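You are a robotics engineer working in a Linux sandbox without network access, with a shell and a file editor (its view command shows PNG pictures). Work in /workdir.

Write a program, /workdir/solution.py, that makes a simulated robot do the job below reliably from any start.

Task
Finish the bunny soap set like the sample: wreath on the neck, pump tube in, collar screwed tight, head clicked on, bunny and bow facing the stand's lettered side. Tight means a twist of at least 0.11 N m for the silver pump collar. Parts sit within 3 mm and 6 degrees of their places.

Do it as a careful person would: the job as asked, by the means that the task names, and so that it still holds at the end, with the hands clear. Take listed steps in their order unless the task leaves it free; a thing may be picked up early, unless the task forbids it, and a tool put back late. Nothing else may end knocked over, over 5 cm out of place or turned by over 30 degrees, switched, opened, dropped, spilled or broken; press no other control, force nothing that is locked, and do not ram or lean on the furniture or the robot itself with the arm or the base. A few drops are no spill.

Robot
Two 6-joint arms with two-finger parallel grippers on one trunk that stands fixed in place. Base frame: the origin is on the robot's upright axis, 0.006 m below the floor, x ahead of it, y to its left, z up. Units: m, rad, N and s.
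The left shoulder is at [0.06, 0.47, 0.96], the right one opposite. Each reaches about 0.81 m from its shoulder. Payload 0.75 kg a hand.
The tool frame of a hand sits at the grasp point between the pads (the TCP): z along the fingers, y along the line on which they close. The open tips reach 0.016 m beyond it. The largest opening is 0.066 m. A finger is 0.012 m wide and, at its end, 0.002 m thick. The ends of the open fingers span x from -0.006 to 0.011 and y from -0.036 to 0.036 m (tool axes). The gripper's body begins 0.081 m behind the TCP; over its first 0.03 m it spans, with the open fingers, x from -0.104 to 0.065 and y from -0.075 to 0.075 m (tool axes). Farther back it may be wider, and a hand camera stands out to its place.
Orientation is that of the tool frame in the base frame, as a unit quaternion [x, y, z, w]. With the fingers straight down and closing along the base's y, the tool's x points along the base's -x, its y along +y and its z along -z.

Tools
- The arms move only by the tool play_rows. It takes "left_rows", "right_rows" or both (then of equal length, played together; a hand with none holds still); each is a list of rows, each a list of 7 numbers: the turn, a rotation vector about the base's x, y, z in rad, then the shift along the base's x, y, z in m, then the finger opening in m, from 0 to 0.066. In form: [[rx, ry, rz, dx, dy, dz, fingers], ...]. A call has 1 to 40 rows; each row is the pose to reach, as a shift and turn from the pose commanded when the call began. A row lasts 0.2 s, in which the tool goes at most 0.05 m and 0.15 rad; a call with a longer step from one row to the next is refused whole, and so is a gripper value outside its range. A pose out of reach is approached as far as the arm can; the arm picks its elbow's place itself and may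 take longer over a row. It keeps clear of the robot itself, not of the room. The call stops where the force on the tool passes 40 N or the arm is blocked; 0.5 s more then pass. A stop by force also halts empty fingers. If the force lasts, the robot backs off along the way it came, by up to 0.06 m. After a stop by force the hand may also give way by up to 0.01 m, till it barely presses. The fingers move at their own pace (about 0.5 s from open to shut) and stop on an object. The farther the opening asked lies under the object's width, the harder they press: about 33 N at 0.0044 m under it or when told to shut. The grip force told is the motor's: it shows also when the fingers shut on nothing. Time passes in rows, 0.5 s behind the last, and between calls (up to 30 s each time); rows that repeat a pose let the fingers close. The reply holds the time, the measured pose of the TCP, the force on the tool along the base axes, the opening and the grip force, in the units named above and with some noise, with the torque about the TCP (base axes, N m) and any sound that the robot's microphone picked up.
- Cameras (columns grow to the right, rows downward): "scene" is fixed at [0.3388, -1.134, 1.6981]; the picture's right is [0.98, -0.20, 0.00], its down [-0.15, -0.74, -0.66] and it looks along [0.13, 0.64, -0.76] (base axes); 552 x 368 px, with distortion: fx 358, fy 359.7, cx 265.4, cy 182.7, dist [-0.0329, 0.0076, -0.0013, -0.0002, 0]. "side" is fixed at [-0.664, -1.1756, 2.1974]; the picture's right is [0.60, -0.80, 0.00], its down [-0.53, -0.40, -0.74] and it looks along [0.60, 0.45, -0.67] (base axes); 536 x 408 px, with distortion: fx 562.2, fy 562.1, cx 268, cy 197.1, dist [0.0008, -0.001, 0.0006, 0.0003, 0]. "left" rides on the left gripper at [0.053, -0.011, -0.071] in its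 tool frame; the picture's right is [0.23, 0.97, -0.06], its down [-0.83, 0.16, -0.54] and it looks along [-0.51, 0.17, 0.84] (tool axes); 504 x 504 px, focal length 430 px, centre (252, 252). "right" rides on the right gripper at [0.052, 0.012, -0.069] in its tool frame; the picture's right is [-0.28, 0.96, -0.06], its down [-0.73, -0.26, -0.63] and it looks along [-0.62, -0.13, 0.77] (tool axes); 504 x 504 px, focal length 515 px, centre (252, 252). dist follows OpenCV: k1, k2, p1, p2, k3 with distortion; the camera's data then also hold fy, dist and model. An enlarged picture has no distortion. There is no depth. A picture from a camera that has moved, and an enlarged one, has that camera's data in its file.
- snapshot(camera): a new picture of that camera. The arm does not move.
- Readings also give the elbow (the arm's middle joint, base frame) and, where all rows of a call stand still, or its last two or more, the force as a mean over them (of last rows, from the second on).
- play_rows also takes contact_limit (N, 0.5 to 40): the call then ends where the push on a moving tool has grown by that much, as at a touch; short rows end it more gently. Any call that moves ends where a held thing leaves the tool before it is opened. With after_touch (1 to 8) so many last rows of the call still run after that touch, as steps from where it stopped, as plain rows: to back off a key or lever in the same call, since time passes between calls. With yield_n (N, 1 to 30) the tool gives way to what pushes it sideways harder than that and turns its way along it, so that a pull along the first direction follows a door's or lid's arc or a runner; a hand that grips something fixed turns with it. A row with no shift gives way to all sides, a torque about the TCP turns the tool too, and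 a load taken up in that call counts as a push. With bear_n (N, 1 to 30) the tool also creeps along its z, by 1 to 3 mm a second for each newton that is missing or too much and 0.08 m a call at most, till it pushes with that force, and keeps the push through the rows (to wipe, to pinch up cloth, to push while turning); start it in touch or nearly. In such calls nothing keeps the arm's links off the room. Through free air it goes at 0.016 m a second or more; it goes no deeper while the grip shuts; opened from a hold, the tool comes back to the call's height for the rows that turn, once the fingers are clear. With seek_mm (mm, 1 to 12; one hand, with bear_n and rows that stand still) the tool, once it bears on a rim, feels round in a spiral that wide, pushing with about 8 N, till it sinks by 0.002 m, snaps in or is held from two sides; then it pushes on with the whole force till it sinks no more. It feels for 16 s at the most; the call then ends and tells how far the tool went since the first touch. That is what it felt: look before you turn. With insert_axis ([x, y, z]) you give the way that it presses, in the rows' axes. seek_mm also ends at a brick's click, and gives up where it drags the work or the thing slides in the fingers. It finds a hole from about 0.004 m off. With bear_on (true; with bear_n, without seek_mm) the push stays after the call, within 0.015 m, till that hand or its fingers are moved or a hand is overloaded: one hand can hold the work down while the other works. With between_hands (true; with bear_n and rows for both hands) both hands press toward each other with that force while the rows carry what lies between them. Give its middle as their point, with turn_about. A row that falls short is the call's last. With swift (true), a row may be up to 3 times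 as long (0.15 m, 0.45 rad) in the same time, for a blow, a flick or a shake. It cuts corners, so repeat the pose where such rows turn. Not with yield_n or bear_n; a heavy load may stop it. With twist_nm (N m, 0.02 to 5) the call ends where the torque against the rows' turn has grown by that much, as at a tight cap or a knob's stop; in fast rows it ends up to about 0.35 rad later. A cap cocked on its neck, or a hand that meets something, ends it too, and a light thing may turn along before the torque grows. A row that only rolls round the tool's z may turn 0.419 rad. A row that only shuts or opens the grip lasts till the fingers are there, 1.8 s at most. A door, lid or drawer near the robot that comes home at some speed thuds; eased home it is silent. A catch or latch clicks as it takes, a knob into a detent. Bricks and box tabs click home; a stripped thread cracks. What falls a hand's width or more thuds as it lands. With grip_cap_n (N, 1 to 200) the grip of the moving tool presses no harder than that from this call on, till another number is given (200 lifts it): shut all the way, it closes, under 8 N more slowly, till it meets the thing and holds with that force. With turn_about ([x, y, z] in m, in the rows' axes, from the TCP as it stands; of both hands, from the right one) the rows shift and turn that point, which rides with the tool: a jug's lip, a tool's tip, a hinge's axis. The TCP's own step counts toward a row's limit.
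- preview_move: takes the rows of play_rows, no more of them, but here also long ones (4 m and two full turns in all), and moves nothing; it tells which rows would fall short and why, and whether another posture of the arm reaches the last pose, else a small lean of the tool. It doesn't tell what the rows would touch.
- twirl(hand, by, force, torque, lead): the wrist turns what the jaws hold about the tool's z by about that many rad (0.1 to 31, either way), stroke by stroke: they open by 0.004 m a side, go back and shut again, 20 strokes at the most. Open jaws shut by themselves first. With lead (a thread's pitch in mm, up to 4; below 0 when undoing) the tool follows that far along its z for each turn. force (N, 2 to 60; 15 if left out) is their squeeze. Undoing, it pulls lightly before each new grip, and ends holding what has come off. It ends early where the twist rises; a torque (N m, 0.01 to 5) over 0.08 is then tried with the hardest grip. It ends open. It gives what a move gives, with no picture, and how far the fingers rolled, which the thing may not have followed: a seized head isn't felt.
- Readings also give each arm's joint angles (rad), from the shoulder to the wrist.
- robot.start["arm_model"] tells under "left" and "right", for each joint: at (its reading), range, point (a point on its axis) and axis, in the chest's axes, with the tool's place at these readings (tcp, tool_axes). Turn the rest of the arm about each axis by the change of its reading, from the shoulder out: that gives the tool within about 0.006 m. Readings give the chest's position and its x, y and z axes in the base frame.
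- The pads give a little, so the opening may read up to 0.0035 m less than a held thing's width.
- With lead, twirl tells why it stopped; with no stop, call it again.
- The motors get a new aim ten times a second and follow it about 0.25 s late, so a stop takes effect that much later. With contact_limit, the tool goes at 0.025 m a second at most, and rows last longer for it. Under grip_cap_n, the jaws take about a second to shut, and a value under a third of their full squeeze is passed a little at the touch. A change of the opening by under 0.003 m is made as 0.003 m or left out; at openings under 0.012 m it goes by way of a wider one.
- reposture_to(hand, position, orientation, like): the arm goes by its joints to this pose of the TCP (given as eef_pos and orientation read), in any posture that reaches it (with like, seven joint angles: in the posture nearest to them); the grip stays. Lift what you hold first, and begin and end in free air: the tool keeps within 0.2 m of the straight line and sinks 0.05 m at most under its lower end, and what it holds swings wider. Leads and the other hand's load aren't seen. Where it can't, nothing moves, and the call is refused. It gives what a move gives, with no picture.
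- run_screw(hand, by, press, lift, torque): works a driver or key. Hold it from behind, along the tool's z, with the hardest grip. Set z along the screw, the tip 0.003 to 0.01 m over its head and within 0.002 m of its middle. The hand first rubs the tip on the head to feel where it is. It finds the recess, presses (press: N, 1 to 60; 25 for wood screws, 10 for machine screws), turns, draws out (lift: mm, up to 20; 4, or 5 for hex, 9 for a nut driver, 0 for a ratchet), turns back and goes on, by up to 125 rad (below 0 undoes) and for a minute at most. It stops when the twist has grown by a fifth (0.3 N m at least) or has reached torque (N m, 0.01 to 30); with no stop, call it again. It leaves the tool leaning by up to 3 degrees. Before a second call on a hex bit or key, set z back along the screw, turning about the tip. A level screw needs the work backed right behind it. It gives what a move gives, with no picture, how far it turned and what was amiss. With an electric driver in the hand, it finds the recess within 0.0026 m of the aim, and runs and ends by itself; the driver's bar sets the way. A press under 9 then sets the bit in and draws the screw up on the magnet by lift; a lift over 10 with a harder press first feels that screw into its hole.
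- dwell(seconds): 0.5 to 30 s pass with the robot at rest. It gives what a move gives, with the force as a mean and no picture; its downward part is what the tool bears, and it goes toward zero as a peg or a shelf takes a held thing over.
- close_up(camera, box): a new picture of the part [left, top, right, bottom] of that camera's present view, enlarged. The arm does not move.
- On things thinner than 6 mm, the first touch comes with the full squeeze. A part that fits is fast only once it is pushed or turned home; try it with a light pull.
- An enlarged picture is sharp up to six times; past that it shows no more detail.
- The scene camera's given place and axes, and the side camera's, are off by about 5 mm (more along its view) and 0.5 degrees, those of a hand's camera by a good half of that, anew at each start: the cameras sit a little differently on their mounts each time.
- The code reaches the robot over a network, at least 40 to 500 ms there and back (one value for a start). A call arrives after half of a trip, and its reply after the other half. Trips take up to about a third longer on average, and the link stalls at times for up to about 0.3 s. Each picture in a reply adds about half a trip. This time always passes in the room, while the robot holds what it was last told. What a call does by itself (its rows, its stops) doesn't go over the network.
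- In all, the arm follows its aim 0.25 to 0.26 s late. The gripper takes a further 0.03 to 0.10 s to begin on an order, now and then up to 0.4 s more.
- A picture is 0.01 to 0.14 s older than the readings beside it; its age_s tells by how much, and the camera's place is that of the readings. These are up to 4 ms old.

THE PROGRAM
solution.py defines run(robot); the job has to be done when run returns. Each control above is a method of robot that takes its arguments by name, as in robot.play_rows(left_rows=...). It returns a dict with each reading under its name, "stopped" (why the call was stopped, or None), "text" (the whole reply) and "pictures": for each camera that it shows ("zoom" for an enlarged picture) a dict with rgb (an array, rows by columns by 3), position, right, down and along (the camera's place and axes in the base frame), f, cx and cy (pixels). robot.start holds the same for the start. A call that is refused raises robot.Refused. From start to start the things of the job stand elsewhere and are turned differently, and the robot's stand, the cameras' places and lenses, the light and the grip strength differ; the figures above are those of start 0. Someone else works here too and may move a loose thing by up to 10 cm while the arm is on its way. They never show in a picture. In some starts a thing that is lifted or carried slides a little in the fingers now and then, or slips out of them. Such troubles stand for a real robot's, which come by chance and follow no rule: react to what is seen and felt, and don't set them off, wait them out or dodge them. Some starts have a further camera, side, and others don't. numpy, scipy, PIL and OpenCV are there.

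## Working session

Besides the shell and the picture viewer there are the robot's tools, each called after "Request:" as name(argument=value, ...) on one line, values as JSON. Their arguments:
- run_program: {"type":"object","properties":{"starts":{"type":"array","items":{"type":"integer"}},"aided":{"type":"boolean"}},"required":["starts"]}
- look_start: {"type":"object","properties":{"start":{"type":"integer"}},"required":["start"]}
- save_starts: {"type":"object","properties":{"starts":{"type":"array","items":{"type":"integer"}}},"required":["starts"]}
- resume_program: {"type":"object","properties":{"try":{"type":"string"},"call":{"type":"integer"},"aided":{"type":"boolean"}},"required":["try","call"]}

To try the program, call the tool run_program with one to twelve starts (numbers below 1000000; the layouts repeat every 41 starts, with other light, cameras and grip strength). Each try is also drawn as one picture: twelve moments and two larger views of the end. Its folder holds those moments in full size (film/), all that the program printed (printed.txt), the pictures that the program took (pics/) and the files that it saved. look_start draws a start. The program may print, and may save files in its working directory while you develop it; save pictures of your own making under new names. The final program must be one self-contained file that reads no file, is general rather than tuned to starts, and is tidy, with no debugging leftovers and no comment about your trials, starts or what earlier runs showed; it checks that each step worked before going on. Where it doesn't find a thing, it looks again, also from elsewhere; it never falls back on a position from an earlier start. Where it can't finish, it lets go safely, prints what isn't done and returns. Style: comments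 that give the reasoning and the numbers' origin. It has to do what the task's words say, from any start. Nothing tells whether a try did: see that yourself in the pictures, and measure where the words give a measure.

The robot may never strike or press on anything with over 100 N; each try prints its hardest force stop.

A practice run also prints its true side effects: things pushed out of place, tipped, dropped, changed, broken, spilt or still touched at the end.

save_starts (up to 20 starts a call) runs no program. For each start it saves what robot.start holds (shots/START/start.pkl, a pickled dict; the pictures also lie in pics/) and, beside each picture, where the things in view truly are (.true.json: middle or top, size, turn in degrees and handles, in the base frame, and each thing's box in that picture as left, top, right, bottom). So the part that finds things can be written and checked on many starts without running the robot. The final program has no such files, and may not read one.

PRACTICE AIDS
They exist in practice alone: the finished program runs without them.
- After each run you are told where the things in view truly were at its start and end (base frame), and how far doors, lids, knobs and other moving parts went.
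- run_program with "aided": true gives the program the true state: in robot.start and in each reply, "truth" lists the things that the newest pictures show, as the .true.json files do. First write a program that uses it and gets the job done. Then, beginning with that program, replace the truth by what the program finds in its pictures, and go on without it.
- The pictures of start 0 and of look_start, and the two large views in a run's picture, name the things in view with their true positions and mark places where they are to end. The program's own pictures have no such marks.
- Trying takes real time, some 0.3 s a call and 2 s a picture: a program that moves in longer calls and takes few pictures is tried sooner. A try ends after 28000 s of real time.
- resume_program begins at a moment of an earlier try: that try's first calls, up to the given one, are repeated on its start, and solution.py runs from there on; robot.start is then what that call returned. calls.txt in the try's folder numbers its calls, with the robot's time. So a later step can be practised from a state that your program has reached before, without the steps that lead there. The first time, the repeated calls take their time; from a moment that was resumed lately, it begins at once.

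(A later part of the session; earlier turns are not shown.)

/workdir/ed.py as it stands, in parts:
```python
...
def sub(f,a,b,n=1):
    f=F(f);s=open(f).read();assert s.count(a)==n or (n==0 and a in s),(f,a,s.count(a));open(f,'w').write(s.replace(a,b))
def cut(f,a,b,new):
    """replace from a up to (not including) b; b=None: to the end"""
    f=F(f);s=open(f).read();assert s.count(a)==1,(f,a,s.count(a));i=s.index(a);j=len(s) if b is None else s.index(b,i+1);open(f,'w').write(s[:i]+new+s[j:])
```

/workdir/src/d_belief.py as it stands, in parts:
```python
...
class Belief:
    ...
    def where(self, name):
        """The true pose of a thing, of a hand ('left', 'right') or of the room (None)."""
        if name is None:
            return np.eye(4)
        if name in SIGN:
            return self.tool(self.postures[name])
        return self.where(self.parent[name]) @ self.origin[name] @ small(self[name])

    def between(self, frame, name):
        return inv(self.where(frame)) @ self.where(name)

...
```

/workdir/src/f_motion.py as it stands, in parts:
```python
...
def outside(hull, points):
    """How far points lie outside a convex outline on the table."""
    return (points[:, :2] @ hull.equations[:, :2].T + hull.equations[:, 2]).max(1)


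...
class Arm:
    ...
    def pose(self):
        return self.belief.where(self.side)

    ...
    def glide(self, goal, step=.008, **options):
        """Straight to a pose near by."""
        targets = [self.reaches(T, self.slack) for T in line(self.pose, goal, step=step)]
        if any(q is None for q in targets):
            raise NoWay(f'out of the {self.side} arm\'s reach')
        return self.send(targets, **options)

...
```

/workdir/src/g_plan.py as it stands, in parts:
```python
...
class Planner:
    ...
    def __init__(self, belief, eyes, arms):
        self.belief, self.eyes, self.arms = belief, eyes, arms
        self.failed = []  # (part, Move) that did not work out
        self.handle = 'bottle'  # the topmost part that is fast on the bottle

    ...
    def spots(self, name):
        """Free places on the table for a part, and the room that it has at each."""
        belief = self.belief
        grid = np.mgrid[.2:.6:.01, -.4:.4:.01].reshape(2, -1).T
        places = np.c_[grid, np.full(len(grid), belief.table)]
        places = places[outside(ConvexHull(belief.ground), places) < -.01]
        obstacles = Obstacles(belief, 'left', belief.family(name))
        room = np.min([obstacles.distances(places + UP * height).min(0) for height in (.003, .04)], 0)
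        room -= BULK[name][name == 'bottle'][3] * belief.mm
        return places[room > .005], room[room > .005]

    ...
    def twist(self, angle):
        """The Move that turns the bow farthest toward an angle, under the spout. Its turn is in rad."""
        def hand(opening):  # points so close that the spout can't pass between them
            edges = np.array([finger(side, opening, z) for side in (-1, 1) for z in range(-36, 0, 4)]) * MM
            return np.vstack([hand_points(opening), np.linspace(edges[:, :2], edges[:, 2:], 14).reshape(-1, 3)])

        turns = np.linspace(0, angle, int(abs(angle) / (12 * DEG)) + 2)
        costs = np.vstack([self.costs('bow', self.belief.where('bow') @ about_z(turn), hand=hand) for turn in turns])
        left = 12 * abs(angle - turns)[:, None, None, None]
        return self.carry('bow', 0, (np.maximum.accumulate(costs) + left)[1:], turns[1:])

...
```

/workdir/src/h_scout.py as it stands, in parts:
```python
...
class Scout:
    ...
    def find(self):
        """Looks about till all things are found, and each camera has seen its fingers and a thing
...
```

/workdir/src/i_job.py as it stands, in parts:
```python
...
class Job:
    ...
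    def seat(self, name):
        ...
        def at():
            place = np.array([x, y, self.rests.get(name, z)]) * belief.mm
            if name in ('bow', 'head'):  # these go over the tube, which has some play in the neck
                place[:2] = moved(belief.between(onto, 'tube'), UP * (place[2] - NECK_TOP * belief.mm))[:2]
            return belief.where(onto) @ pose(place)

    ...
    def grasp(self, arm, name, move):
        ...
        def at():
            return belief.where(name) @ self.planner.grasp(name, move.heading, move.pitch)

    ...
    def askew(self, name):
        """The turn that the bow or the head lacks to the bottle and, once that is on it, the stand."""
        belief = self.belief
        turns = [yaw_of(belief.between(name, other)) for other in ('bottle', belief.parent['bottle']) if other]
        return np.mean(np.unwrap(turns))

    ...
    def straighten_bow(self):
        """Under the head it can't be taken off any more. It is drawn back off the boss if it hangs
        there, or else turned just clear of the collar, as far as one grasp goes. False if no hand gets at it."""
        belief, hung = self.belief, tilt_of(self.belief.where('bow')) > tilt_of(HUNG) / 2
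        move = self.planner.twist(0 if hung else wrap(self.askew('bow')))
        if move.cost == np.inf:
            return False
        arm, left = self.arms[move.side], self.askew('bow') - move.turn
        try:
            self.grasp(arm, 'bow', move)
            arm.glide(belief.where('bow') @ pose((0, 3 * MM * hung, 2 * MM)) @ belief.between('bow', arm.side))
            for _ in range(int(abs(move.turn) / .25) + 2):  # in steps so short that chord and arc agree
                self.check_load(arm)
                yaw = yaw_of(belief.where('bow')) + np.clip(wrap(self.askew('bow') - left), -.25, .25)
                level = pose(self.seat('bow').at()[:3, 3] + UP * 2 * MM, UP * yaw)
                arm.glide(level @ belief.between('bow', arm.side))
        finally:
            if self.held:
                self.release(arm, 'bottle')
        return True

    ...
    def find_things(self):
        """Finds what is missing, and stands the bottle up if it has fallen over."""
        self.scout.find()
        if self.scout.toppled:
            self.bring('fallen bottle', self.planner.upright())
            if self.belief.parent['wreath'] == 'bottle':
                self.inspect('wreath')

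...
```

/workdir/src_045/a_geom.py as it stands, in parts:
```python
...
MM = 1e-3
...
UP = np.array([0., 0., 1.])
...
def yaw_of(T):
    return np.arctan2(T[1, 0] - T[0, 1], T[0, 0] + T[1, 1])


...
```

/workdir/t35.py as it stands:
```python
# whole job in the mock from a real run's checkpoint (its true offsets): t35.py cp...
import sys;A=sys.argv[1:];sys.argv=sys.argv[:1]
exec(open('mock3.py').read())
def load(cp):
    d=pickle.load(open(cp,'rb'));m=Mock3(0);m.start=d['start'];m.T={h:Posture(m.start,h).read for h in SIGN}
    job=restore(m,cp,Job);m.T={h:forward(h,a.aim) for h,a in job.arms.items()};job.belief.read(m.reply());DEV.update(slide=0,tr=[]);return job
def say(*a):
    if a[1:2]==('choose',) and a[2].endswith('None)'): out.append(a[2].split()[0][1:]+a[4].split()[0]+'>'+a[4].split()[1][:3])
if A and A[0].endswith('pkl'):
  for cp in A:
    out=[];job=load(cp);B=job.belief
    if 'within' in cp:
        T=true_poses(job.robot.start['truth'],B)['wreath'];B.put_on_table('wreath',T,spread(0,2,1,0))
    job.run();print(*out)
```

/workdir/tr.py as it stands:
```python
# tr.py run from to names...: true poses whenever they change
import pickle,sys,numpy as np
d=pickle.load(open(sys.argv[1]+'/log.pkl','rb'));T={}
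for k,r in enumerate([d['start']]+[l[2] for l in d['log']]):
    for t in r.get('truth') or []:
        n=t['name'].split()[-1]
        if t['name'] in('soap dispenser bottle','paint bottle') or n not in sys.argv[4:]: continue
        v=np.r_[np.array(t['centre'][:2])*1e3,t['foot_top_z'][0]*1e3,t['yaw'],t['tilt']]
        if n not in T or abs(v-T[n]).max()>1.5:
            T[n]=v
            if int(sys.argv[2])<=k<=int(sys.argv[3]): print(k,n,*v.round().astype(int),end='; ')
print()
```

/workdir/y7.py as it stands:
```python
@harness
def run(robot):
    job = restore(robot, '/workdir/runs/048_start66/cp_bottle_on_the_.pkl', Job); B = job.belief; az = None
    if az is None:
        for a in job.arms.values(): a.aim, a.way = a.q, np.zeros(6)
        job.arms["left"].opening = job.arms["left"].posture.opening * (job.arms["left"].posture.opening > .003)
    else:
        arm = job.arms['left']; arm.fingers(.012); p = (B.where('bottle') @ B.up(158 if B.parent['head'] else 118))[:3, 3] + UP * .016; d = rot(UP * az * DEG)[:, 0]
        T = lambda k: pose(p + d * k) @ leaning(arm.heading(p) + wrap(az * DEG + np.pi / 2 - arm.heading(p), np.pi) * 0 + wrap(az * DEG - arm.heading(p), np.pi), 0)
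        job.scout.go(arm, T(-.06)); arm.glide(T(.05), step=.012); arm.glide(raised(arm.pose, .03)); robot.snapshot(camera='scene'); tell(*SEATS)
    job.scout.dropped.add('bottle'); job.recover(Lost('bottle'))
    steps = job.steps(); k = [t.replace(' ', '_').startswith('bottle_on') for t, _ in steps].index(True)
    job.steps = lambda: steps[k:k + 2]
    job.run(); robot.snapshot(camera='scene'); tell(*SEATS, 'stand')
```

```bash
cd /workdir && cat > /tmp/e.py <<'E'
from ed import *
cut('i', "        arm, left = self.arms[move.side], self.askew('bow') - move.turn", "        finally:", '''        arm, yaw = self.arms[move.side], yaw_of(belief.where('bow'))
        try:
            self.grasp(arm, 'bow', move)
            grip = belief.between('bow', arm.side)  # the head hides too much of the bow to measure this
            arm.glide(belief.where('bow') @ pose((0, 3 * MM * hung, 2 * MM)) @ grip)
            for turn in [*np.arange(0, move.turn, np.copysign(.25, move.turn)), move.turn, move.turn]:
                arm.glide(pose(self.seat('bow').at()[:3, 3] + UP * 2 * MM, UP * (yaw + turn)) @ grip)
''')
sub('g', "left = 12 * abs(angle - turns)", "left = 6 * abs(angle - turns)")
sub('g', "        places = places[outside(ConvexHull(belief.ground), places) < -.01]", "        places = places[outside(self.field, places) < -.01]")
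sub('g', "        self.handle = 'bottle'  # the topmost", "        self.field = None  # the hull of where the things stood at first; a stray part may lie among the supplies\n        self.handle = 'bottle'  # the topmost")
sub('i', "        self.scout.find()\n        if self.scout.toppled:", "        self.scout.find()\n        self.planner.field = self.planner.field or ConvexHull(self.belief.ground)\n        if self.scout.toppled:")
E
PYTHONPATH=. python3 /tmp/e.py; sed -n '/def straighten_bow/,/def look_over/p' src/i_job.py; grep -n "scout.find\|\.ground" mock3.py t35.py t36.py dev.py; sed -n '/def restore/,/^def /p' dev.py
```

```text
    def straighten_bow(self):
        """Under the head it can't be taken off any more. It is drawn back off the boss if it hangs
        there, or else turned just clear of the collar, as far as one grasp goes. False if no hand gets at it."""
        belief, hung = self.belief, tilt_of(self.belief.where('bow')) > tilt_of(HUNG) / 2
        move = self.planner.twist(0 if hung else wrap(self.askew('bow')))
        if move.cost == np.inf:
            return False
        arm, yaw = self.arms[move.side], yaw_of(belief.where('bow'))
        try:
            self.grasp(arm, 'bow', move)
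            grip = belief.between('bow', arm.side)  # the head hides too much of the bow to measure this
            arm.glide(belief.where('bow') @ pose((0, 3 * MM * hung, 2 * MM)) @ grip)
            for turn in [*np.arange(0, move.turn, np.copysign(.25, move.turn)), move.turn, move.turn]:
                arm.glide(pose(self.seat('bow').at()[:3, 3] + UP * 2 * MM, UP * (yaw + turn)) @ grip)
        finally:
            if self.held:
                self.release(arm, 'bottle')
        return True

    def look_over(self):
t36.py:22:        B.put('fallen bottle',None,lambda:T);job.scout.found('fallen bottle');job.scout.find=lambda:None;t=time.time()
dev.py:110:        B.put_on_table(n, T, spread(2 * (n == 'tube'), 2, 1, 2 * (n == 'tube'))); B.ground = np.vstack([B.ground, moved(T, bulk_points(n) * B.mm)[:, :2]])
def restore(robot, path, cls):
    d = pickle.load(open(path, 'rb')); now = robot.start; robot.start = d['start']; job = cls(robot); DEV['n'] = d['n']
    vars(job.belief).update(d['B'])
    if 'fallen bottle' not in job.belief.slots: job.belief.add('fallen bottle', spread()); job.belief.forget('fallen bottle')
    vars(job).update(d['job']); vars(job.planner).update(d['planner']); vars(job.scout).update(d['scout'])
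    if 'left_eef_pos' not in now: now = robot.dwell(seconds=.5)
    job.belief.postures = {s: Posture(now, s) for s in SIGN}
    for s, a in job.arms.items(): vars(a).update(d['arms'][s])
    return job
def brief(a):
```

```bash
cd /workdir && cat src/f_motion.py
```

```text
# ----------------------------------------------------------------------------------------------
# Moving the arms
# ----------------------------------------------------------------------------------------------

WIDEST = .066
DOWN = pose(turn=np.diag([-1., 1., -1.]))  # fingers down, the camera on the -x side
PLATFORM = (.18, .84)  # x and z of the edge of the robot's platform, as preview_move tells it


class Trouble(Exception):
    """A step did not work out; it may be tried again."""


class NoWay(Trouble):
    """The arms can't do that as things stand; nothing has moved."""


class Lost(Trouble):
    """A thing is not where it was."""

    def __init__(self, name):
        super().__init__(f'the {name} is not to be seen where it should be')
        self.name = name


def lattice(*spans, pitch=14):
    """Points on the surface of a box, from three (low, high) spans in mm."""
    grids = [np.linspace(a, b, int(abs(b - a) / pitch) + 2) for a, b in spans]
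    return [p for p in itertools.product(*grids) if any(v in span for v, span in zip(p, spans))]


# Rail, motor and wrist, the bracket on one side and the camera on the other, in the tool's axes.
HAND_BODY = MM * np.vstack([lattice((-20, 32), (-75, 75), (-108, -81), pitch=18),
                            lattice((-30, 30), (-30, 30), (-230, -108), pitch=31),
                            lattice((-110, -35), (-24, 24), (-140, -96), pitch=26),
                            lattice((42, 67), (-24, 24), (-92, -64), pitch=17)])


def hand_points(opening):
    fingers = [finger(side, opening, z) for side in (-1, 1) for z in (16, 10, 3, -5, -14, -25, -36)]
    roots = [lattice((-23, 35), (side * (opening / MM / 2 + 6), side * (opening / MM / 2 + 24)), (-97, -46),
                     pitch=20) for side in (-1, 1)]
    return np.vstack([np.vstack(fingers + roots) * MM, HAND_BODY])


def bulk_points(name):
    return np.vstack([rounded(half_x, half_y, r, z)[:-1:3] + (x, y, 0)
                      for x, y, half_x, half_y, r, bottom, top in BULK[name]
                      for z in np.linspace(bottom, top, int((top - bottom) / 20) + 2)])


def outside(hull, points):
    """How far points lie outside a convex outline on the table."""
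    return (points[:, :2] @ hull.equations[:, :2].T + hull.equations[:, 2]).max(1)


class Obstacles:
    """All that one arm has to keep clear of, as it stands now; `alone` if the other will make way."""

    def __init__(self, belief, side, ignore=(), alone=False):
        self.side, self.mm, self.table = side, belief.mm, belief.table
        skipped = {*ignore, *belief.riders(side)}
        boxes = [(inv(belief.where(name)), box) for name in belief.parent if name not in skipped
                 for box in BULK[name]]
        boxes.append((np.eye(4), np.array([0, 0, PLATFORM[0], .6, .01, 0, PLATFORM[1]]) / self.mm))
        self.back, self.boxes = (np.array(column, float) for column in zip(*boxes))
        self.known = ConvexHull(np.vstack([belief.ground, [(0, -.6), (0, .6), (.18, -.5), (.18, .5)]]))
        other = belief.postures[OTHER[side]]
        self.other = KDTree([SHOULDER[other.side]] if alone else np.vstack(
            [moved(belief.tool(other), hand_points(other.opening)), self.forearm(other.side, other.q)]))

    @staticmethod
    def forearm(side, q):
        elbow, wrist, _ = links(side, q)
        across = unit(np.cross(wrist - elbow, UP))
        return np.vstack([np.linspace(elbow, wrist, 10) + .04 * out for out in (-UP, across, -across)])

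    def distances(self, points):
        """From each box to each point."""
        local = (points @ self.back[:, :3, :3].transpose(0, 2, 1) + self.back[:, None, :3, 3]) / self.mm
        x, y, half_x, half_y, r, bottom, top = self.boxes.T[..., None]
        out = np.hypot(np.maximum(abs(local[..., 0] - x) - half_x + r, 0),
                       np.maximum(abs(local[..., 1] - y) - half_y + r, 0)) - r
        over = np.maximum(bottom - local[..., 2], local[..., 2] - top)
        gaps = np.hypot(np.maximum(out, 0), np.maximum(over, 0)) + np.minimum(np.maximum(out, over), 0)
        return gaps * self.mm

    def gaps(self, T, q, points):
        """From the hand's points (tool axes) and the forearm to all that is near. The table only
        counts for the hand's body, since the fingers work right on it."""
        read = moved(forward(self.side, q), points)  # by which the robot keeps clear of itself
        to_body = norm(np.maximum(read[:, ::2] - PLATFORM, 0), axis=1).min() - 2 * MM
        points = np.vstack([moved(T, points), self.forearm(self.side, q)])
        to_arm = self.other.query(points, distance_upper_bound=.1)[0].min() - .025  # the robot's own margin
        to_table = moved(T, HAND_BODY)[:, 2].min() - self.table
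        # Craft supplies stand round the parts. They count as a bank that rises at 45 degrees to
        # 0.14 m; as it is only a guess, a hand may dip into it if there is no other way.
        bank = np.minimum(outside(self.known, points) - .012, .14)
        to_bank = np.min(points[:, 2] - self.table - bank, where=bank > 0, initial=1)
        return np.r_[self.distances(points).min(1), to_body, to_arm, to_table, max(to_bank, to_bank / 6) + .006]


def line(A, B, axis=UP, laps=0, step=.012, turn=.1):
    """Poses from A (left out) to B. The tool's `axis` swings the short way while the tool twists
    round it, the short way or with a lap more or less."""
    a, b = A[:3, :3] @ axis, B[:3, :3] @ axis
    twist = rotvec((swing(a, b) @ A[:3, :3]).T @ B[:3, :3]) @ axis + 2 * np.pi * laps
    swung, shift = rotvec(swing(a, b)), B[:3, 3] - A[:3, 3]
    count = int(max(norm(shift) / step, np.hypot(twist, norm(swung)) / turn)) + 1
    return [pose(A[:3, 3] + shift * t, rot(swung * t) @ A[:3, :3] @ rot(axis * twist * t))
            for t in np.arange(1, count + 1) / count]


class Router:
    """Finds an arm's way to a pose: short, but shy of things and of the table. A way is a list of
    legs, and a leg a row of joint angles about 12 mm apart."""

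    def __init__(self, arm, goal):
        belief = arm.belief
        self.arm, self.start, self.goal, self.slack = arm, arm.pose, goal, arm.slack
        self.obstacles, self.points = Obstacles(belief, arm.side), arm.points()
        self.errors = belief.base(arm.side), belief[arm.side + ' joints'], small(belief[arm.side + ' flex'])
        self.load = arm.load
        self.upright = belief.between(arm.side, self.load)[:3, 2] if self.load else UP  # in the tool's axes
        self.ends = arm.q, arm.reaches(goal, .12)
        if self.ends[1] is None or self.judge(self.ends[1])[0] < MM:
            raise NoWay(f'the {arm.side} arm can\'t get there')
        self.least = min(4 * MM, *(self.judge(q)[0] - MM for q in self.ends))

    def judge(self, q):
        """The gap round the arm at these angles, and their cost. A load stays upright; the bottle
        is brittle, so it also stays low, and goes round tall things rather than over them."""
        base, offsets, flex = self.errors
        T = base @ forward(self.arm.side, q + offsets) @ flex
        height = moved(T, self.points)[:, 2].min() - self.obstacles.table
        gap = min(self.obstacles.gaps(T, q, self.points).min(), height)
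        cost = 1 + 150 * np.exp(-max(gap, 0) / (4.5 * MM)) + 30 * (1 - T[2, :3] @ self.upright) * bool(self.load)
        return gap, cost + min((height / .04) ** 6, 30) * (self.load in BOTTLES)

    def rated(self, way, before, limit=np.inf):
        """The cost of a way from the angles `before` on, and its legs as rows of (angles, gap)."""
        legs, total = [], 0
        for leg in way:
            legs.append([])
            for q in leg:
                if q is None or (excess(q) > self.slack).any() or abs(q - before).max() > .6:
                    return np.inf, None
                gap, cost = self.judge(q)
                total, before = total + cost, q
                if gap < self.least or total > limit:
                    return np.inf, None
                legs[-1].append((q, gap))
        return total, legs

    def plain(self, axis):
        """Up, across and down, twisting round the tool's `axis`; and round by the shoulder, where
        the arm is too short to rise, or to take a leaning hand round its load."""
        arm, start, goal, shoulder = self.arm, self.start, self.goal, SHOULDER[self.arm.side]
        inward = unit((2 * shoulder - start[:3, 3] - goal[:3, 3]) * [1, 1, 0])
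        bends = np.array([(0, 0, 0), (-.07, 0, 0), (.07, 0, 0)] + [inward * .1, inward * .2] * bool(self.load))

        def over(T, height):
            T = raised(T, max(height - T[2, 3], 0))
            outward = unit((T[:3, 3] - shoulder) * [1, 1, 0])
            shifted = (pose(outward * d) @ T for d in (0, -.015, -.03, -.05, -.08, .03, .06))
            return next((S for S in shifted if arm.reaches(S, .06) is not None), T)

        low, high = sorted([start[2, 3], goal[2, 3]])
        for height in [low, high, high + .01, *np.arange(high + .02, self.obstacles.table + .4, .025)]:
            A, B = over(start, height), over(goal, height)
            up, down = line(start, A), line(B, goal)
            for laps in (0, -1, 1):
                across = line(A, B, axis, laps)
                bows = np.sin(np.linspace(0, np.pi, len(across) + 1)[1:])
                for bend in bends:
                    legs = up, (pose(bend * k) @ T for k, T in zip(bows, across)), down
                    yield len(up + across + down), [map(arm.solve, leg) for leg in legs]

    def swerving(self):
        """By the joints, over the freest of many postures drawn by lot near either end."""
        def leg(a, b):
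            return np.linspace(a, b, int(norm((b - a) * [50, 50, 40, 17, 17, 10])) + 2)[1:]

        def freest(end):
            draws = end + np.random.default_rng(0).standard_normal((200, 6)) * np.linspace(.05, .3, 200)[:, None]
            options = [self.rated([leg(end, q)], end) for q in draws]
            options = [(cost - 5000 * min(legs[0][-1][1], .05), legs[0][-1][0]) for cost, legs in options if legs]
            return [end] + [q for _, q in sorted(options, key=lambda option: option[0])[:8]]

        for a, b in itertools.product(*map(freest, self.ends)):
            way = leg(self.ends[0], a), leg(a, b), leg(b, self.ends[1])
            yield sum(map(len, way)), way

    def best(self):
        best = np.inf, None
        for ways in (self.plain(self.upright), self.swerving()):
            for length, way in ways:
                if length < best[0]:
                    best = min(best, self.rated(way, self.ends[0], best[0]), key=lambda option: option[0])
            if best[1]:
                return best[1]
        raise NoWay(f'no free way for the {self.arm.side} arm')


class Arm:
    """Takes true poses, and makes up for what the soft joints fall short by."""

    # Friction lets a joint stand still while its command turns round and crosses twice this
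    # angle. These are the low ends of the range, so that making up for it doesn't overshoot.
    PLAY = np.array([.3, 10, 6, 2.5, 2.5, 1.5]) * 1e-3
    STIFFNESS = np.array([130, 200, 180, 35, 55, 7.])  # N m/rad, from force readings against lead
    # Joint angles in the free air before the chest, with the wrist bent down and bent up.
    FLIP = {1: np.array([1.2, -.1, 1.9, 0, 1.3, 0]), -1: np.array([1.2, 0, 2.1, 0, -.6, 0])}

    def __init__(self, robot, belief, side):
        self.robot, self.belief, self.side = robot, belief, side
        self.opening = WIDEST
        self.aim = self.q  # what the joints are told
        self.way = np.zeros(6)  # where in its play each joint is, -1 to 1

    @property
    def posture(self):
        return self.belief.postures[self.side]

    @property
    def pose(self):
        return self.belief.where(self.side)

    @property
    def bent(self):
        return 1 if self.posture.q[4] >= 0 else -1

    @property
    def q(self):
        q = inverse(self.side, self.posture.read, self.bent)
        return self.posture.q if q is None else q

    @property
    def bias(self):
        """How far the joints' commands lead them, apart from the play."""
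        return self.aim - self.q - self.PLAY * self.way

    @property
    def slack(self):
        """What a move may take of the joints' margins on its way: all, or what is taken already."""
        return np.maximum(.15, excess(self.q) + .05)

    @property
    def load(self):
        return next(iter(self.belief.riders(self.side)), None)

    def solve(self, T, bent=None):
        """The joint readings at which the tool truly has the pose T; None if it is too far."""
        belief, side = self.belief, self.side
        q = inverse(side, inv(belief.base(side)) @ T @ small(-belief[side + ' flex']), bent or self.bent)
        return None if q is None else q - belief[side + ' joints']

    def reaches(self, T, slack=0., bent=None):
        """Like solve, within the joints' ranges and `slack` of their margins."""
        q = self.solve(T, bent)
        return q if q is not None and (excess(q) <= slack).all() else None

    def call(self, control, **arguments):
        reply = getattr(self.robot, control)(**arguments)
        self.belief.read(reply)
        return reply

    def send(self, targets, bias=None, **options):
        """Plays joint targets, a row each. A given bias replaces the present one, which is how a
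        push is taken back."""
        bias, previous, poses = self.bias if bias is None else bias, self.q, [forward(self.side, self.aim)]
        for q in targets:
            self.way, previous = np.clip(self.way + (q - previous) / .0025, -1, 1), q
            self.aim = q + bias + self.PLAY * self.way
            poses += line(poses[-1], forward(self.side, self.aim), step=.045, turn=.145)
        for k in range(0, len(poses) - 1, 40):
            rows = [[*apart(poses[k], T).round(6).tolist(), float(self.opening)] for T in poses[k + 1:k + 41]]
            reply = self.call('play_rows', **{self.side + '_rows': rows}, **options)
            miss = apart(self.posture.read, poses[k + len(rows)])
            fell_short = 'out of reach' in reply['text'] and (norm(miss[:3]) > .08 or norm(miss[3:]) > .02)
            if reply['stopped'] or fell_short:
                self.aim, self.way = self.q, np.zeros(6)  # the command is now the reading
                if 'torque grew' in str(reply['stopped']):
                    break
                raise Trouble(reply['stopped'] or f'the {self.side} arm fell short')
        return reply

    def fingers(self, opening, **options):
        self.opening = float(np.clip(opening, 0, WIDEST))
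        return self.send([self.q] * 3, **options)

    def glide(self, goal, step=.008, **options):
        """Straight to a pose near by."""
        targets = [self.reaches(T, self.slack) for T in line(self.pose, goal, step=step)]
        if any(q is None for q in targets):
            raise NoWay(f'out of the {self.side} arm\'s reach')
        return self.send(targets, **options)

    def trim(self, goal, point=TIPS, within=.5 * MM, tries=6):
        """Brings a point of the tool over its place, using the waist and the wrist alone: the
        shoulder and the elbow carry the arm and stick too much for steps under a millimetre."""
        for _ in range(tries):
            q, at = self.q, pose(point)
            error = apart(self.pose @ at, goal @ at)
            if norm(error[3:5]) < within and abs(error[2]) < .02:
                return True
            J = arm_jacobian(self.side, q)
            J[3:] += np.cross(J[:3].T, self.pose[:3, :3] @ point).T
            J[:, 1:3] = 0
            weights = 1 / np.array([.015, .015, .01, .2 * MM, .2 * MM, 2 * MM])
            self.send([q + .7 * np.linalg.lstsq(J * weights[:, None], error * weights, rcond=None)[0]])
        return False

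    def sink(self, goal):
        """Straight down to a pose, or until something bears the hand with 5 N more than the joints'
        friction does. Returns the height that is left."""
        free, friction = self.bias, np.clip(self.posture.force[2], 2, 5)
        for _ in range(12):
            left, push = self.pose[2, 3] - goal[2, 3], self.posture.force[2] - friction
            if left < .7 * MM or push > 5:
                break
            self.glide(raised(goal, max(left - 7 * MM, 0)), step=.003)
        if push > 3:
            self.send([self.q], free)
        return left

    def press(self, newtons, over=None):
        """Pushes down harder by that much, without the soft wrist bending away; and, if it has
        crept aside, most of the way back over the given pose."""
        q = self.q
        if over is not None:
            q = q + .7 * (self.solve(raised(over, self.pose[2, 3] - over[2, 3])) - self.solve(self.pose))
        return self.send([q] * 2, self.bias - newtons * arm_jacobian(self.side, self.q)[5] / self.STIFFNESS)

    def roll(self, angle, step=.14, lead=0., **options):
        """Turns about the tool's own axis, sinking by `lead` for each full turn."""
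        sinking = (self.solve(raised(self.pose, -lead)) - self.solve(self.pose)) / (2 * np.pi)
        change = (sinking + SIGN[self.side] * np.eye(6)[5]) * angle
        return self.send(np.linspace(self.q, self.q + change, int(abs(angle) / step) + 2)[1:], **options)

    def points(self):
        """The hand and its load, in the tool's axes."""
        belief = self.belief
        return np.vstack([hand_points(self.posture.opening)] + [
            moved(belief.between(self.side, name), bulk_points(name) * belief.mm)
            for name in belief.riders(self.side)])

    def travel(self, goal):
        """Each leg is a call of its own, so that no corner is cut; fast only where there is room."""
        for leg in Router(self, goal).best():
            if abs(leg[-1][0] - self.q).max() < .004:
                continue
            targets = [self.q]
            for (q, gap), (following, _) in zip(leg, leg[1:]):
                step = apart(forward(self.side, targets[-1]), forward(self.side, following))
                if norm(step[3:]) > min(gap, .037) or norm(step[:3]) > .13:
                    targets.append(q)
            self.send(targets[1:] + [leg[-1][0]] * 2)

    def bend_wrist(self, bent):
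        """A level hand at table height needs the wrist bent up (-1); all else has it bent down."""
        if self.bent != bent:
            self.travel(forward(self.side, self.FLIP[self.bent]))
            T = forward(self.side, self.FLIP[bent])
            self.call('reposture_to', hand=self.side, position=T[:3, 3].tolist(),
                      orientation=Rotation.from_matrix(T[:3, :3]).as_quat().tolist(),
                      like=np.insert(self.FLIP[bent], 2, 0).tolist())
            self.aim, self.way = self.FLIP[bent], np.zeros(6)

    def heading(self, place):
        return np.arctan2(*(place - SHOULDER[self.side])[1::-1])

    def park(self):
        """Out of the other arm's way, with a load upright if that can be."""
        place = np.array([.33, -SIGN[self.side] * .36, self.belief.table + (.38 if self.load else .29)])
        self.bend_wrist(1)
        if norm(self.pose[:3, 3] - place) > .04:
            turns = sorted(np.arange(-3, 3.1, .5), key=abs) if self.load else []
            upright = (pose(place, rot(UP * turn) @ self.pose[:3, :3]) for turn in turns)
            self.travel(next((T for T in upright if self.reaches(T) is not None),
                             pose(place) @ about_z(self.heading(place)) @ DOWN))
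```

```bash
cd /workdir && sed -i "s/^    if 'left_eef_pos' not in now: now = robot.dwell/    job.planner.field = job.planner.field or (ConvexHull(job.belief.ground) if len(job.belief.ground) else None)\n&/" dev.py && sed -i 's/B.ground = np.vstack(\[B.ground, moved(T, bulk_points(n) \* B.mm)\[:, :2\]\])/&/' dev.py && ./y7.sh 048_start66 bottle_on None && cat mock3.py t36.py m3.sh
```

```text
"""stress test of the planning: shifted layouts, joint offsets, slides, joint limits, real recover. usage: mock3.py seeds..."""
import sys,io,contextlib;args=sys.argv[1:];sys.argv=sys.argv[:1]
src=open('mock2.py').read().replace("Job.recover=rec;","");exec(src)
TR[26]['tall pump holder']=dict(TR[26]['white pump tube'],name='tall pump holder',yaw=-123)
NAMES=['marble soap stand','small bunny bottle','paper rose wreath','white pump tube','purple satin bow','oval guest soap','silver pump collar','silver pump head','tall pump holder','sample soap set']
RANGE=np.delete(np.array(pickle.load(open('shots/0/start.pkl','rb'))['arm_model']['left']['range']),2,0);RANGE[2,0]=.49
class Mock3(Mock):
    def play_rows(s,**k):
        for h in SIGN:
            for n,w in enumerate(k.get(h+'_rows',[])):
                q=inverse(h,stepped(s.T[h],np.array(w[:6])),s.bent[h])
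                if q is None or (q<RANGE[:,0]).any() or (q>RANGE[:,1]).any():
                    r=Mock.play_rows(s,**{h+'_rows':k[h+'_rows'][:n]}) if n else s.reply();r['stopped']=f'OUT OF REACH {None if q is None else q.round(2).tolist()}';return r
        return Mock.play_rows(s,**k)
_cl=Job.check_load
def cl(s,arm):
    if DEV['slide'] and DEV['rng'].random()<.12:
        B,n,r=s.belief,arm.load,DEV['rng'];ax=B.between(arm.side,n)[:3,2] if n=='bottle' else unit(r.normal(size=3)*[.3,1,1])
        S=pose(TIPS)@pose(r.normal(size=3)*[.002,0,.002],ax*r.uniform(4,14)*DEG)@pose(-TIPS);B.put(n,arm.side,lambda:S@B.between(arm.side,n))
    _cl(s,arm)
Job.check_load=cl
_sw=Router.swerving
def sw(s):
    DEV['tr'].append('SW-'+(s.load or [f.name for f in traceback.extract_stack() if f.name not in('w','<lambda>','travel','go','best','sw')][-1]));yield from _sw(s)
Router.swerving=sw
def layout(seed):
    rng=np.random.default_rng(seed);L=sorted(k for k in TR if all(n in TR[k] for n in NAMES));lay=L[seed%len(L)];P=np.array([TR[lay][n]['centre'][:2] for n in NAMES])
    for k in range(999):
        a=rng.normal()*6;Q=(P-P.mean(0))@rot(UP*a*DEG)[:2,:2].T+((rng.normal(.385,.06),rng.normal(.05,.045)) if seed<1000 else (rng.uniform(.25,.49),rng.uniform(-.05,.16)))
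        if (Q>(.21,-.33)).all() and (Q<(.57,.41)).all(): break
    return lay,rng,[dict(TR[lay][n],centre=c,yaw=TR[lay][n]['yaw']+a+(rng.uniform(0,360) if n.split()[-1] in('bottle','bow') else 180*rng.integers(2)*('sample' not in n))) for n,c in zip(NAMES,Q)]
def go(seed,verbose=False):
    global say,job,B,out
    out=[]
    def say(*a):
        if verbose: print(*a)
        if a[0]=='>' and a[1]=='place': out.append(a[2].split()[1][:3]+':'+DEV['mv']+('' if a[2].split()[2] in('bottle','stand') else '>T'))
        if a[1:2]==('choose',): m=a[4].split()[0][1:].split('/');DEV['mv']=m[0][0]+m[2][1:]
    lay,rng,truth=layout(seed);m=Mock3(lay);m.start['truth']=truth;job=Job(m);B=job.belief;t=truth[0];B.x[0]=t['size'][0]/.14;B.x[1]=t['foot_top_z'][0];t0=time.time()
    for h in SIGN: B.x[B.slots[h+' joints']]=rng.normal(size=6)*[.01,.01,.01,.04,.04,.04]
    troubles=[];DEV.update(rng=rng,slide=seed%2,tr=troubles)
    def try_to(title,action):
        try: action()
        except Trouble as e:
            troubles.append(title.split()[0]+':'+str(e).replace('the ','')+'@'+'>'.join([f.name for f in traceback.extract_tb(e.__traceback__) if f.name not in('w','<lambda>','try_to','travel','plan','go')][-2:]));return e.with_traceback(None)
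    job.try_to=try_to
    try: aided_survey(job)
    except Trouble: pass
    with contextlib.redirect_stdout(sys.stdout if verbose else io.StringIO()) as o: job.run()
    ok=verbose or 'finished' in o.getvalue()
    print(seed,f'L{lay}','ok' if ok else 'FAIL',f'{time.time()-t0:.0f}s',*([f'x{np.mean([t["centre"][0] for t in truth])*1e3:.0f}',*out[-2:]*(not ok),'|',*[f'{t} x{troubles.count(t)};' for t in dict.fromkeys(troubles)]] if troubles else []),flush=True)
if __name__=='__main__':
    for a in args:
        if a!='v': go(int(a),'v' in args)
# mock: bow twists from any angle, and righting from random lying poses
import sys;B_=sys.argv[1:];sys.argv=sys.argv[:1]
exec(open('t35.py').read())
def say(*a):
    if a[0]=='twist': out.append('%d:%s%d/%d>%d c%.0f'%(a[1],a[2][0],*a[3:]))
    if a[1:2]==('choose',): out.append(a[4].split()[0])
rng=np.random.default_rng(1)
for cp in sorted(glob.glob('runs/044_start6[1-7]/cp_bottle_on*')):
    if 'bow' in B_:
      for ang in (7,rng.uniform(30,180),-rng.uniform(30,180)):
        out=[];job=load(cp);B=job.belief;job.put_on('bottle');out=[]
        for a in job.arms.values(): a.park()
        B.loosen('bow',spread(),ang*DEG);t=time.time();r=job.try_to('x',job.look_over);print(cp[14:16],*out,f'{time.time()-t:.0f}s',round(job.askew('bow')/DEG),sep='  ')
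    else:
      for k in range(6):
        out=[];job=load(cp);B=job.belief;p=B.where('bottle')[:3,3];B.forget('bottle');O=Obstacles(B,'left')
        for a in job.arms.values(): a.park()
        while 1:
            T=pose(p,UP*rng.uniform(-3.14,3.14))@pose((rng.uniform(.09,.14),0,0))
            if cp[14:16]=='62' and k==0: T=pose((.512,.256,B.table),UP*35*DEG);break
            if O.distances(moved(T,bulk_points('fallen bottle')*B.mm)).min()>.002: break
        B.put('fallen bottle',None,lambda:T);job.scout.found('fallen bottle');job.scout.find=lambda:None;t=time.time()
        with contextlib.redirect_stdout(io.StringIO()) as o: ok=job.attempt('x',lambda:None)
        print(cp[14:16],(T[:2,3]*1e3).round(),round(yaw_of(T)/DEG),'ok' if ok else 'FAIL',f'{time.time()-t:.0f}s',*out[:4],*set(o.getvalue().split('\n')),flush=True)
#!/bin/bash
# m3.sh from to : only the seeds with troubles are listed
seq $1 $2 | xargs -n 4 -P 2 python3 mock3.py > /tmp/m3.txt 2>&1; grep -v "ok [0-9]*s$" /tmp/m3.txt | sort -n | cut -c1-260; echo "ok $(grep -c ' ok ' /tmp/m3.txt) fail $(grep -c FAIL /tmp/m3.txt)"
```

Request:
resume_program(try="048_start66", call=483, aided=true)

```text
start 66: the program ran to its end; ended at 1658 s after 523 calls; force stops 0; side effects: none; picture: runs/050_start66/film.png
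truly, at the start (base frame, m): marble soap stand middle [0.417, 0.071, 0.759], turned -96.0 degrees; small bunny bottle middle [0.412, 0.226, 0.816], turned 27.0 degrees; paper rose wreath middle [0.309, 0.199, 0.756], turned -81.0 degrees; white pump tube middle [0.344, 0.309, 0.835], turned 158.0 degrees; purple satin bow middle [0.323, -0.186, 0.757], turned 24.0 degrees; oval guest soap middle [0.328, -0.065, 0.761], turned -3.0 degrees; silver pump collar middle [0.297, 0.08, 0.759], turned 153.0 degrees; silver pump head middle [0.282, -0.108, 0.76], turned -95.0 degrees; sample soap set middle [0.411, -0.175, 0.855], turned -87.0 degrees; tall pump holder middle [0.344, 0.309, 0.813], turned -89.0 degrees; scalloped paper plate middle [0.58, 0.203, 0.796], turned -61.0 degrees; paint bottle cap middle [0.508, 0.505, 0.984], turned -13.0 degrees; sealed sequin box middle [0.447, 0.408, 0.767], turned -75.0 degrees; paint bottle middle [0.508, 0.505, 0.94], turned -13.0 degrees; wrapped napkin pack middle [0.609, 0.217, 0.797], turned -61.0 degrees; black plastic tray middle [0.447, 0.408, 0.757], turned -75.0 degrees
truly, at the end (base frame, m): marble soap stand middle [0.417, 0.071, 0.759], turned -96.0 degrees; small bunny bottle middle [0.42, 0.105, 0.825], turned -97.0 degrees; paper rose wreath middle [0.42, 0.104, 0.874], turned 79.0 degrees; white pump tube middle [0.42, 0.105, 0.851], turned 59.0 degrees; purple satin bow middle [0.417, 0.105, 0.903], turned -97.0 degrees; oval guest soap middle [0.413, 0.037, 0.77], turned 83.0 degrees; silver pump collar middle [0.42, 0.105, 0.888], turned 35.0 degrees; silver pump head middle [0.416, 0.091, 0.927], turned -104.0 degrees; tall pump holder middle [0.344, 0.309, 0.813], turned -89.0 degrees; paint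 bottle middle [0.508, 0.505, 0.94], turned -13.0 degrees; glitter jar lid middle [0.382, 0.579, 0.875], turned -141.0 degrees; paint bottle cap middle [0.562, 0.508, 0.984], turned 24.0 degrees; paint bottle middle [0.562, 0.508, 0.94], turned 24.0 degrees; sealed sequin box middle [0.447, 0.408, 0.767], turned -75.0 degrees; black plastic tray middle [0.447, 0.408, 0.757], turned -75.0 degrees; sample soap set middle [0.412, -0.176, 0.855], turned -86.0 degrees
truly, parts that move: white craft case lid turns from 0 (shut) to 105 (open) degrees: -0 at the start, -0 to -0 on the way, -0 at the end
bottle on the stand: out of the right arm's reach
bottle on the stand: the bottle is not to be seen where it should be
all parts in their places: out of place: bottle
The soap set is finished.
```

```bash
cd /workdir; python3 tr.py runs/050_start66 0 600 bottle bow head 2>&1 | cut -c1-6000; grep -n "twist\|recover\|> grasp\|> place\|error (head\|error (bottle\|bunny\| ! " runs/050_start66/dev.txt | cut -c1-130 | sed 's/(<<run.*>)//'
```

```text
0 bottle 437 218 739 -90 86; 0 bow 519 214 758 60 84; 0 head 537 206 772 -94 84; 24 head 537 204 772 -94 84; 26 bottle 435 218 763 -90 87; 26 bow 524 219 784 88 90; 26 head 536 205 794 -93 85; 28 bottle 291 23 783 135 1; 28 bow 292 16 917 9 23; 28 head 281 35 940 128 2; 29 bottle 289 22 779 135 1; 29 bow 292 17 913 9 23; 29 head 281 36 935 127 3; 31 bottle 289 24 764 135 1; 31 bow 290 18 899 8 23; 31 head 279 36 921 128 3; 32 bottle 291 23 757 136 1; 32 bow 291 17 893 8 23; 32 head 280 35 914 128 2; 34 bottle 290 23 752 135 0; 34 bow 292 16 886 8 23; 34 head 281 34 908 127 2; 35 bottle 290 23 750 135 1; 86 bow 292 18 886 3 11; 88 bow 292 20 889 3 11; 88 head 283 36 907 127 2; 89 bottle 290 25 750 135 2; 89 bow 291 25 887 4 2; 89 head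 281 41 906 127 4; 90 bottle 291 23 751 135 0; 90 bow 291 21 887 3 0; 90 head 282 35 907 127 2; 92 bottle 275 -66 741 -166 91; 92 bow 296 -143 758 14 91; 92 head 286 -168 761 -167 90; 148 bottle 273 -67 764 -165 91; 148 bow 295 -143 781 15 91; 148 head 286 -168 784 -166 90; 150 bottle 269 -61 896 -164 92; 150 bow 292 -136 912 16 92; 150 head 284 -162 915 -165 92; 151 bottle 307 201 843 28 2; 151 bow 312 204 977 137 23; 151 head 321 204 1001 21 2; 152 bottle 295 205 778 31 1; 152 bow 299 208 913 140 22; 152 head 308 209 936 24 2; 154 bottle 297 204 766 30 1; 154 bow 301 207 900 139 22; 154 head 310 208 923 23 1; 155 bottle 298 202 759 30 1; 155 bow 302 206 894 139 22; 155 head 311 207 917 23 1; 157 bottle 299 201 751 30 0; 157 bow 303 205 885 139 22; 157 head 313 207 908 23 1; 158 head 311 207 908 23 1; 159 bottle 297 203 750 30 1; 159 bow 301 206 885 139 22; 161 bow 301 208 885 139 23; 161 head 311 210 908 23 1; 162 bottle 297 202 751 26 0; 162 bow 301 206 885 134 21; 162 head 311 206 908 18 1; 215 bow 300 203 887 133 21; 216 bow 299 202 889 134 1; 217 bow 299 205 887 134 0; 251 head 310 208 908 19 1; 253 bow 299 205 889 133 0; 254 bow 299 203 890 119 0; 255 bow 299 203 888 104 0; 256 bow 300 202 889 89 0; 257 bow 299 202 890 76 0; 258 bow 299 201 889 61 0; 259 bow 300 201 889 54 0; 260 head 312 208 908 19 1; 261 bow 298 201 887 54 0; 261 head 310 207 908 19 1; 298 bow 299 200 890 40 0; 299 bow 298 200 888 25 0; 300 bow 297 200 888 21 0; 345 bottle 296 202 776 26 0; 345 bow 297 199 912 21 0; 345 head 310 206 933 19 1; 347 bottle 401 118 787 -107 1; 347 bow 399 119 923 -112 1; 347 head 396 104 945 -114 1; 348 bottle 416 104 788 -96 1; 348 bow 414 103 924 -101 1; 348 head 414 88 946 -103 1; 349 bottle 419 105 784 -95 1; 349 bow 416 105 921 -100 1; 349 head 416 90 942 -103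 1; 356 bottle 420 104 771 -96 0; 356 bow 418 105 907 -101 0; 356 head 417 90 929 -104 1; 361 bottle 422 106 770 -97 1; 361 head 418 91 927 -104 1; 362 bow 418 106 905 -101 0; 366 bottle 420 104 769 -97 0; 366 bow 417 104 906 -102 0; 366 head 416 89 927 -104 1; 367 bottle 422 103 766 -97 1; 367 bow 418 103 903 -102 1; 367 head 417 88 924 -104 1; 368 bottle 421 103 764 -97 1; 368 bow 418 103 900 -102 1; 368 head 417 88 922 -104 1; 369 bottle 420 104 760 -97 1; 369 bow 417 104 896 -102 1; 369 head 416 89 918 -104 1; 370 bow 417 106 896 -103 0; 370 head 416 91 918 -104 0; 423 bow 417 105 898 -104 0; 424 bow 418 105 899 -99 0; 426 bow 417 105 896 -97 0; 
1:483 > recover (the bottle is not to be seen where it should be)
19:491 > grasp (left fallen bottle left/h0/p-12/t0/c0.2)
51:510 > place (left fallen bottle [275.   -5.9] 0)
132:531 < bunny  = None
150:537 < bunny  = 2.317
246:551 twist 0 right 270 12 0 7.3
247:551 > grasp (right bow right/h270/p12/t0.0/c7.3)
283:574 > recover (out of the right arm's reach)
303:581 < bunny  = None
321:586 > recover (the bottle is not to be seen where it should be)
358:609 > grasp (right fallen bottle right/h0/p-24/t0/c1.6)
394:632 > place (right fallen bottle [292.3 228.9] 0)
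452:654 < bunny  = None
468:658 < bunny  = None
484:664 < bunny  = 0.4028
581:679 twist 0 left 90 -24 0 7.4
582:679 > grasp (left bow left/h90/p-24/t0.0/c7.4)
675:718 twist -112 left 90 -24 -78 16.7
676:718 > grasp (left bow left/h90/p-24/t-20.54199623821326/c16.7)
773:761 twist -33 left 180 -12 -33 12.5
774:761 > grasp (left bow left/h180/p-12/t-8.733282958357055/c12.5)
853:799 < bunny  = 0.06725
905:815 > grasp (left bottle left/h195/p0/t0/c0.0)
946:829 > place (left bottle stand 0)
1008:855 < error (bottle) = (0.4013 1.462)
1029:863 < bunny  = 0.003643
1048:868 < error (bottle) = (1.189 2.525)
1049:868 < error (bottle) = (1.189 2.525)
1050:868 < error (bottle) = (1.189 2.525)
1121:888 twist 5 left 0 0 5 12.9
1122:888 > grasp (left bow left/h0/p0/t1.4006586021443335/c12.9)
1182:917 < bunny  = 0.03063
1201:922 < error (bottle) = (1.485 2.841)
1202:922 < error (bottle) = (1.485 2.841)
1203:922 < error (bottle) = (1.485 2.841)
1295:947 < error (head) = (2.926 3.419)
1297:947 < error (bottle) = (1.855 4.232)
1316:952 < error (bottle) = (1.882 4.273)
1336:957 < error (bottle) = (1.865 4.483)
1355:963 < error (bottle) = (1.488 4.188)
1356:963 < error (bottle) = (1.488 4.188)
1357:963 > recover (out of place: bottle)
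1378:972 < bunny  = 0.06286
1397:977 < error (bottle) = (1.686 2.535)
1398:977 < error (bottle) = (1.686 2.535)
1399:977 < error (bottle) = (1.686 2.535)
1491:1002 < error (head) = (2.861 3.42)
1493:1002 < error (bottle) = (1.861 3.957)
1495:1002 > recover (None)
1500:1006    TRUE small bunny bottle [0.42, 0.105, 0.825] -97.0 0 [0.76, 0.891]
```

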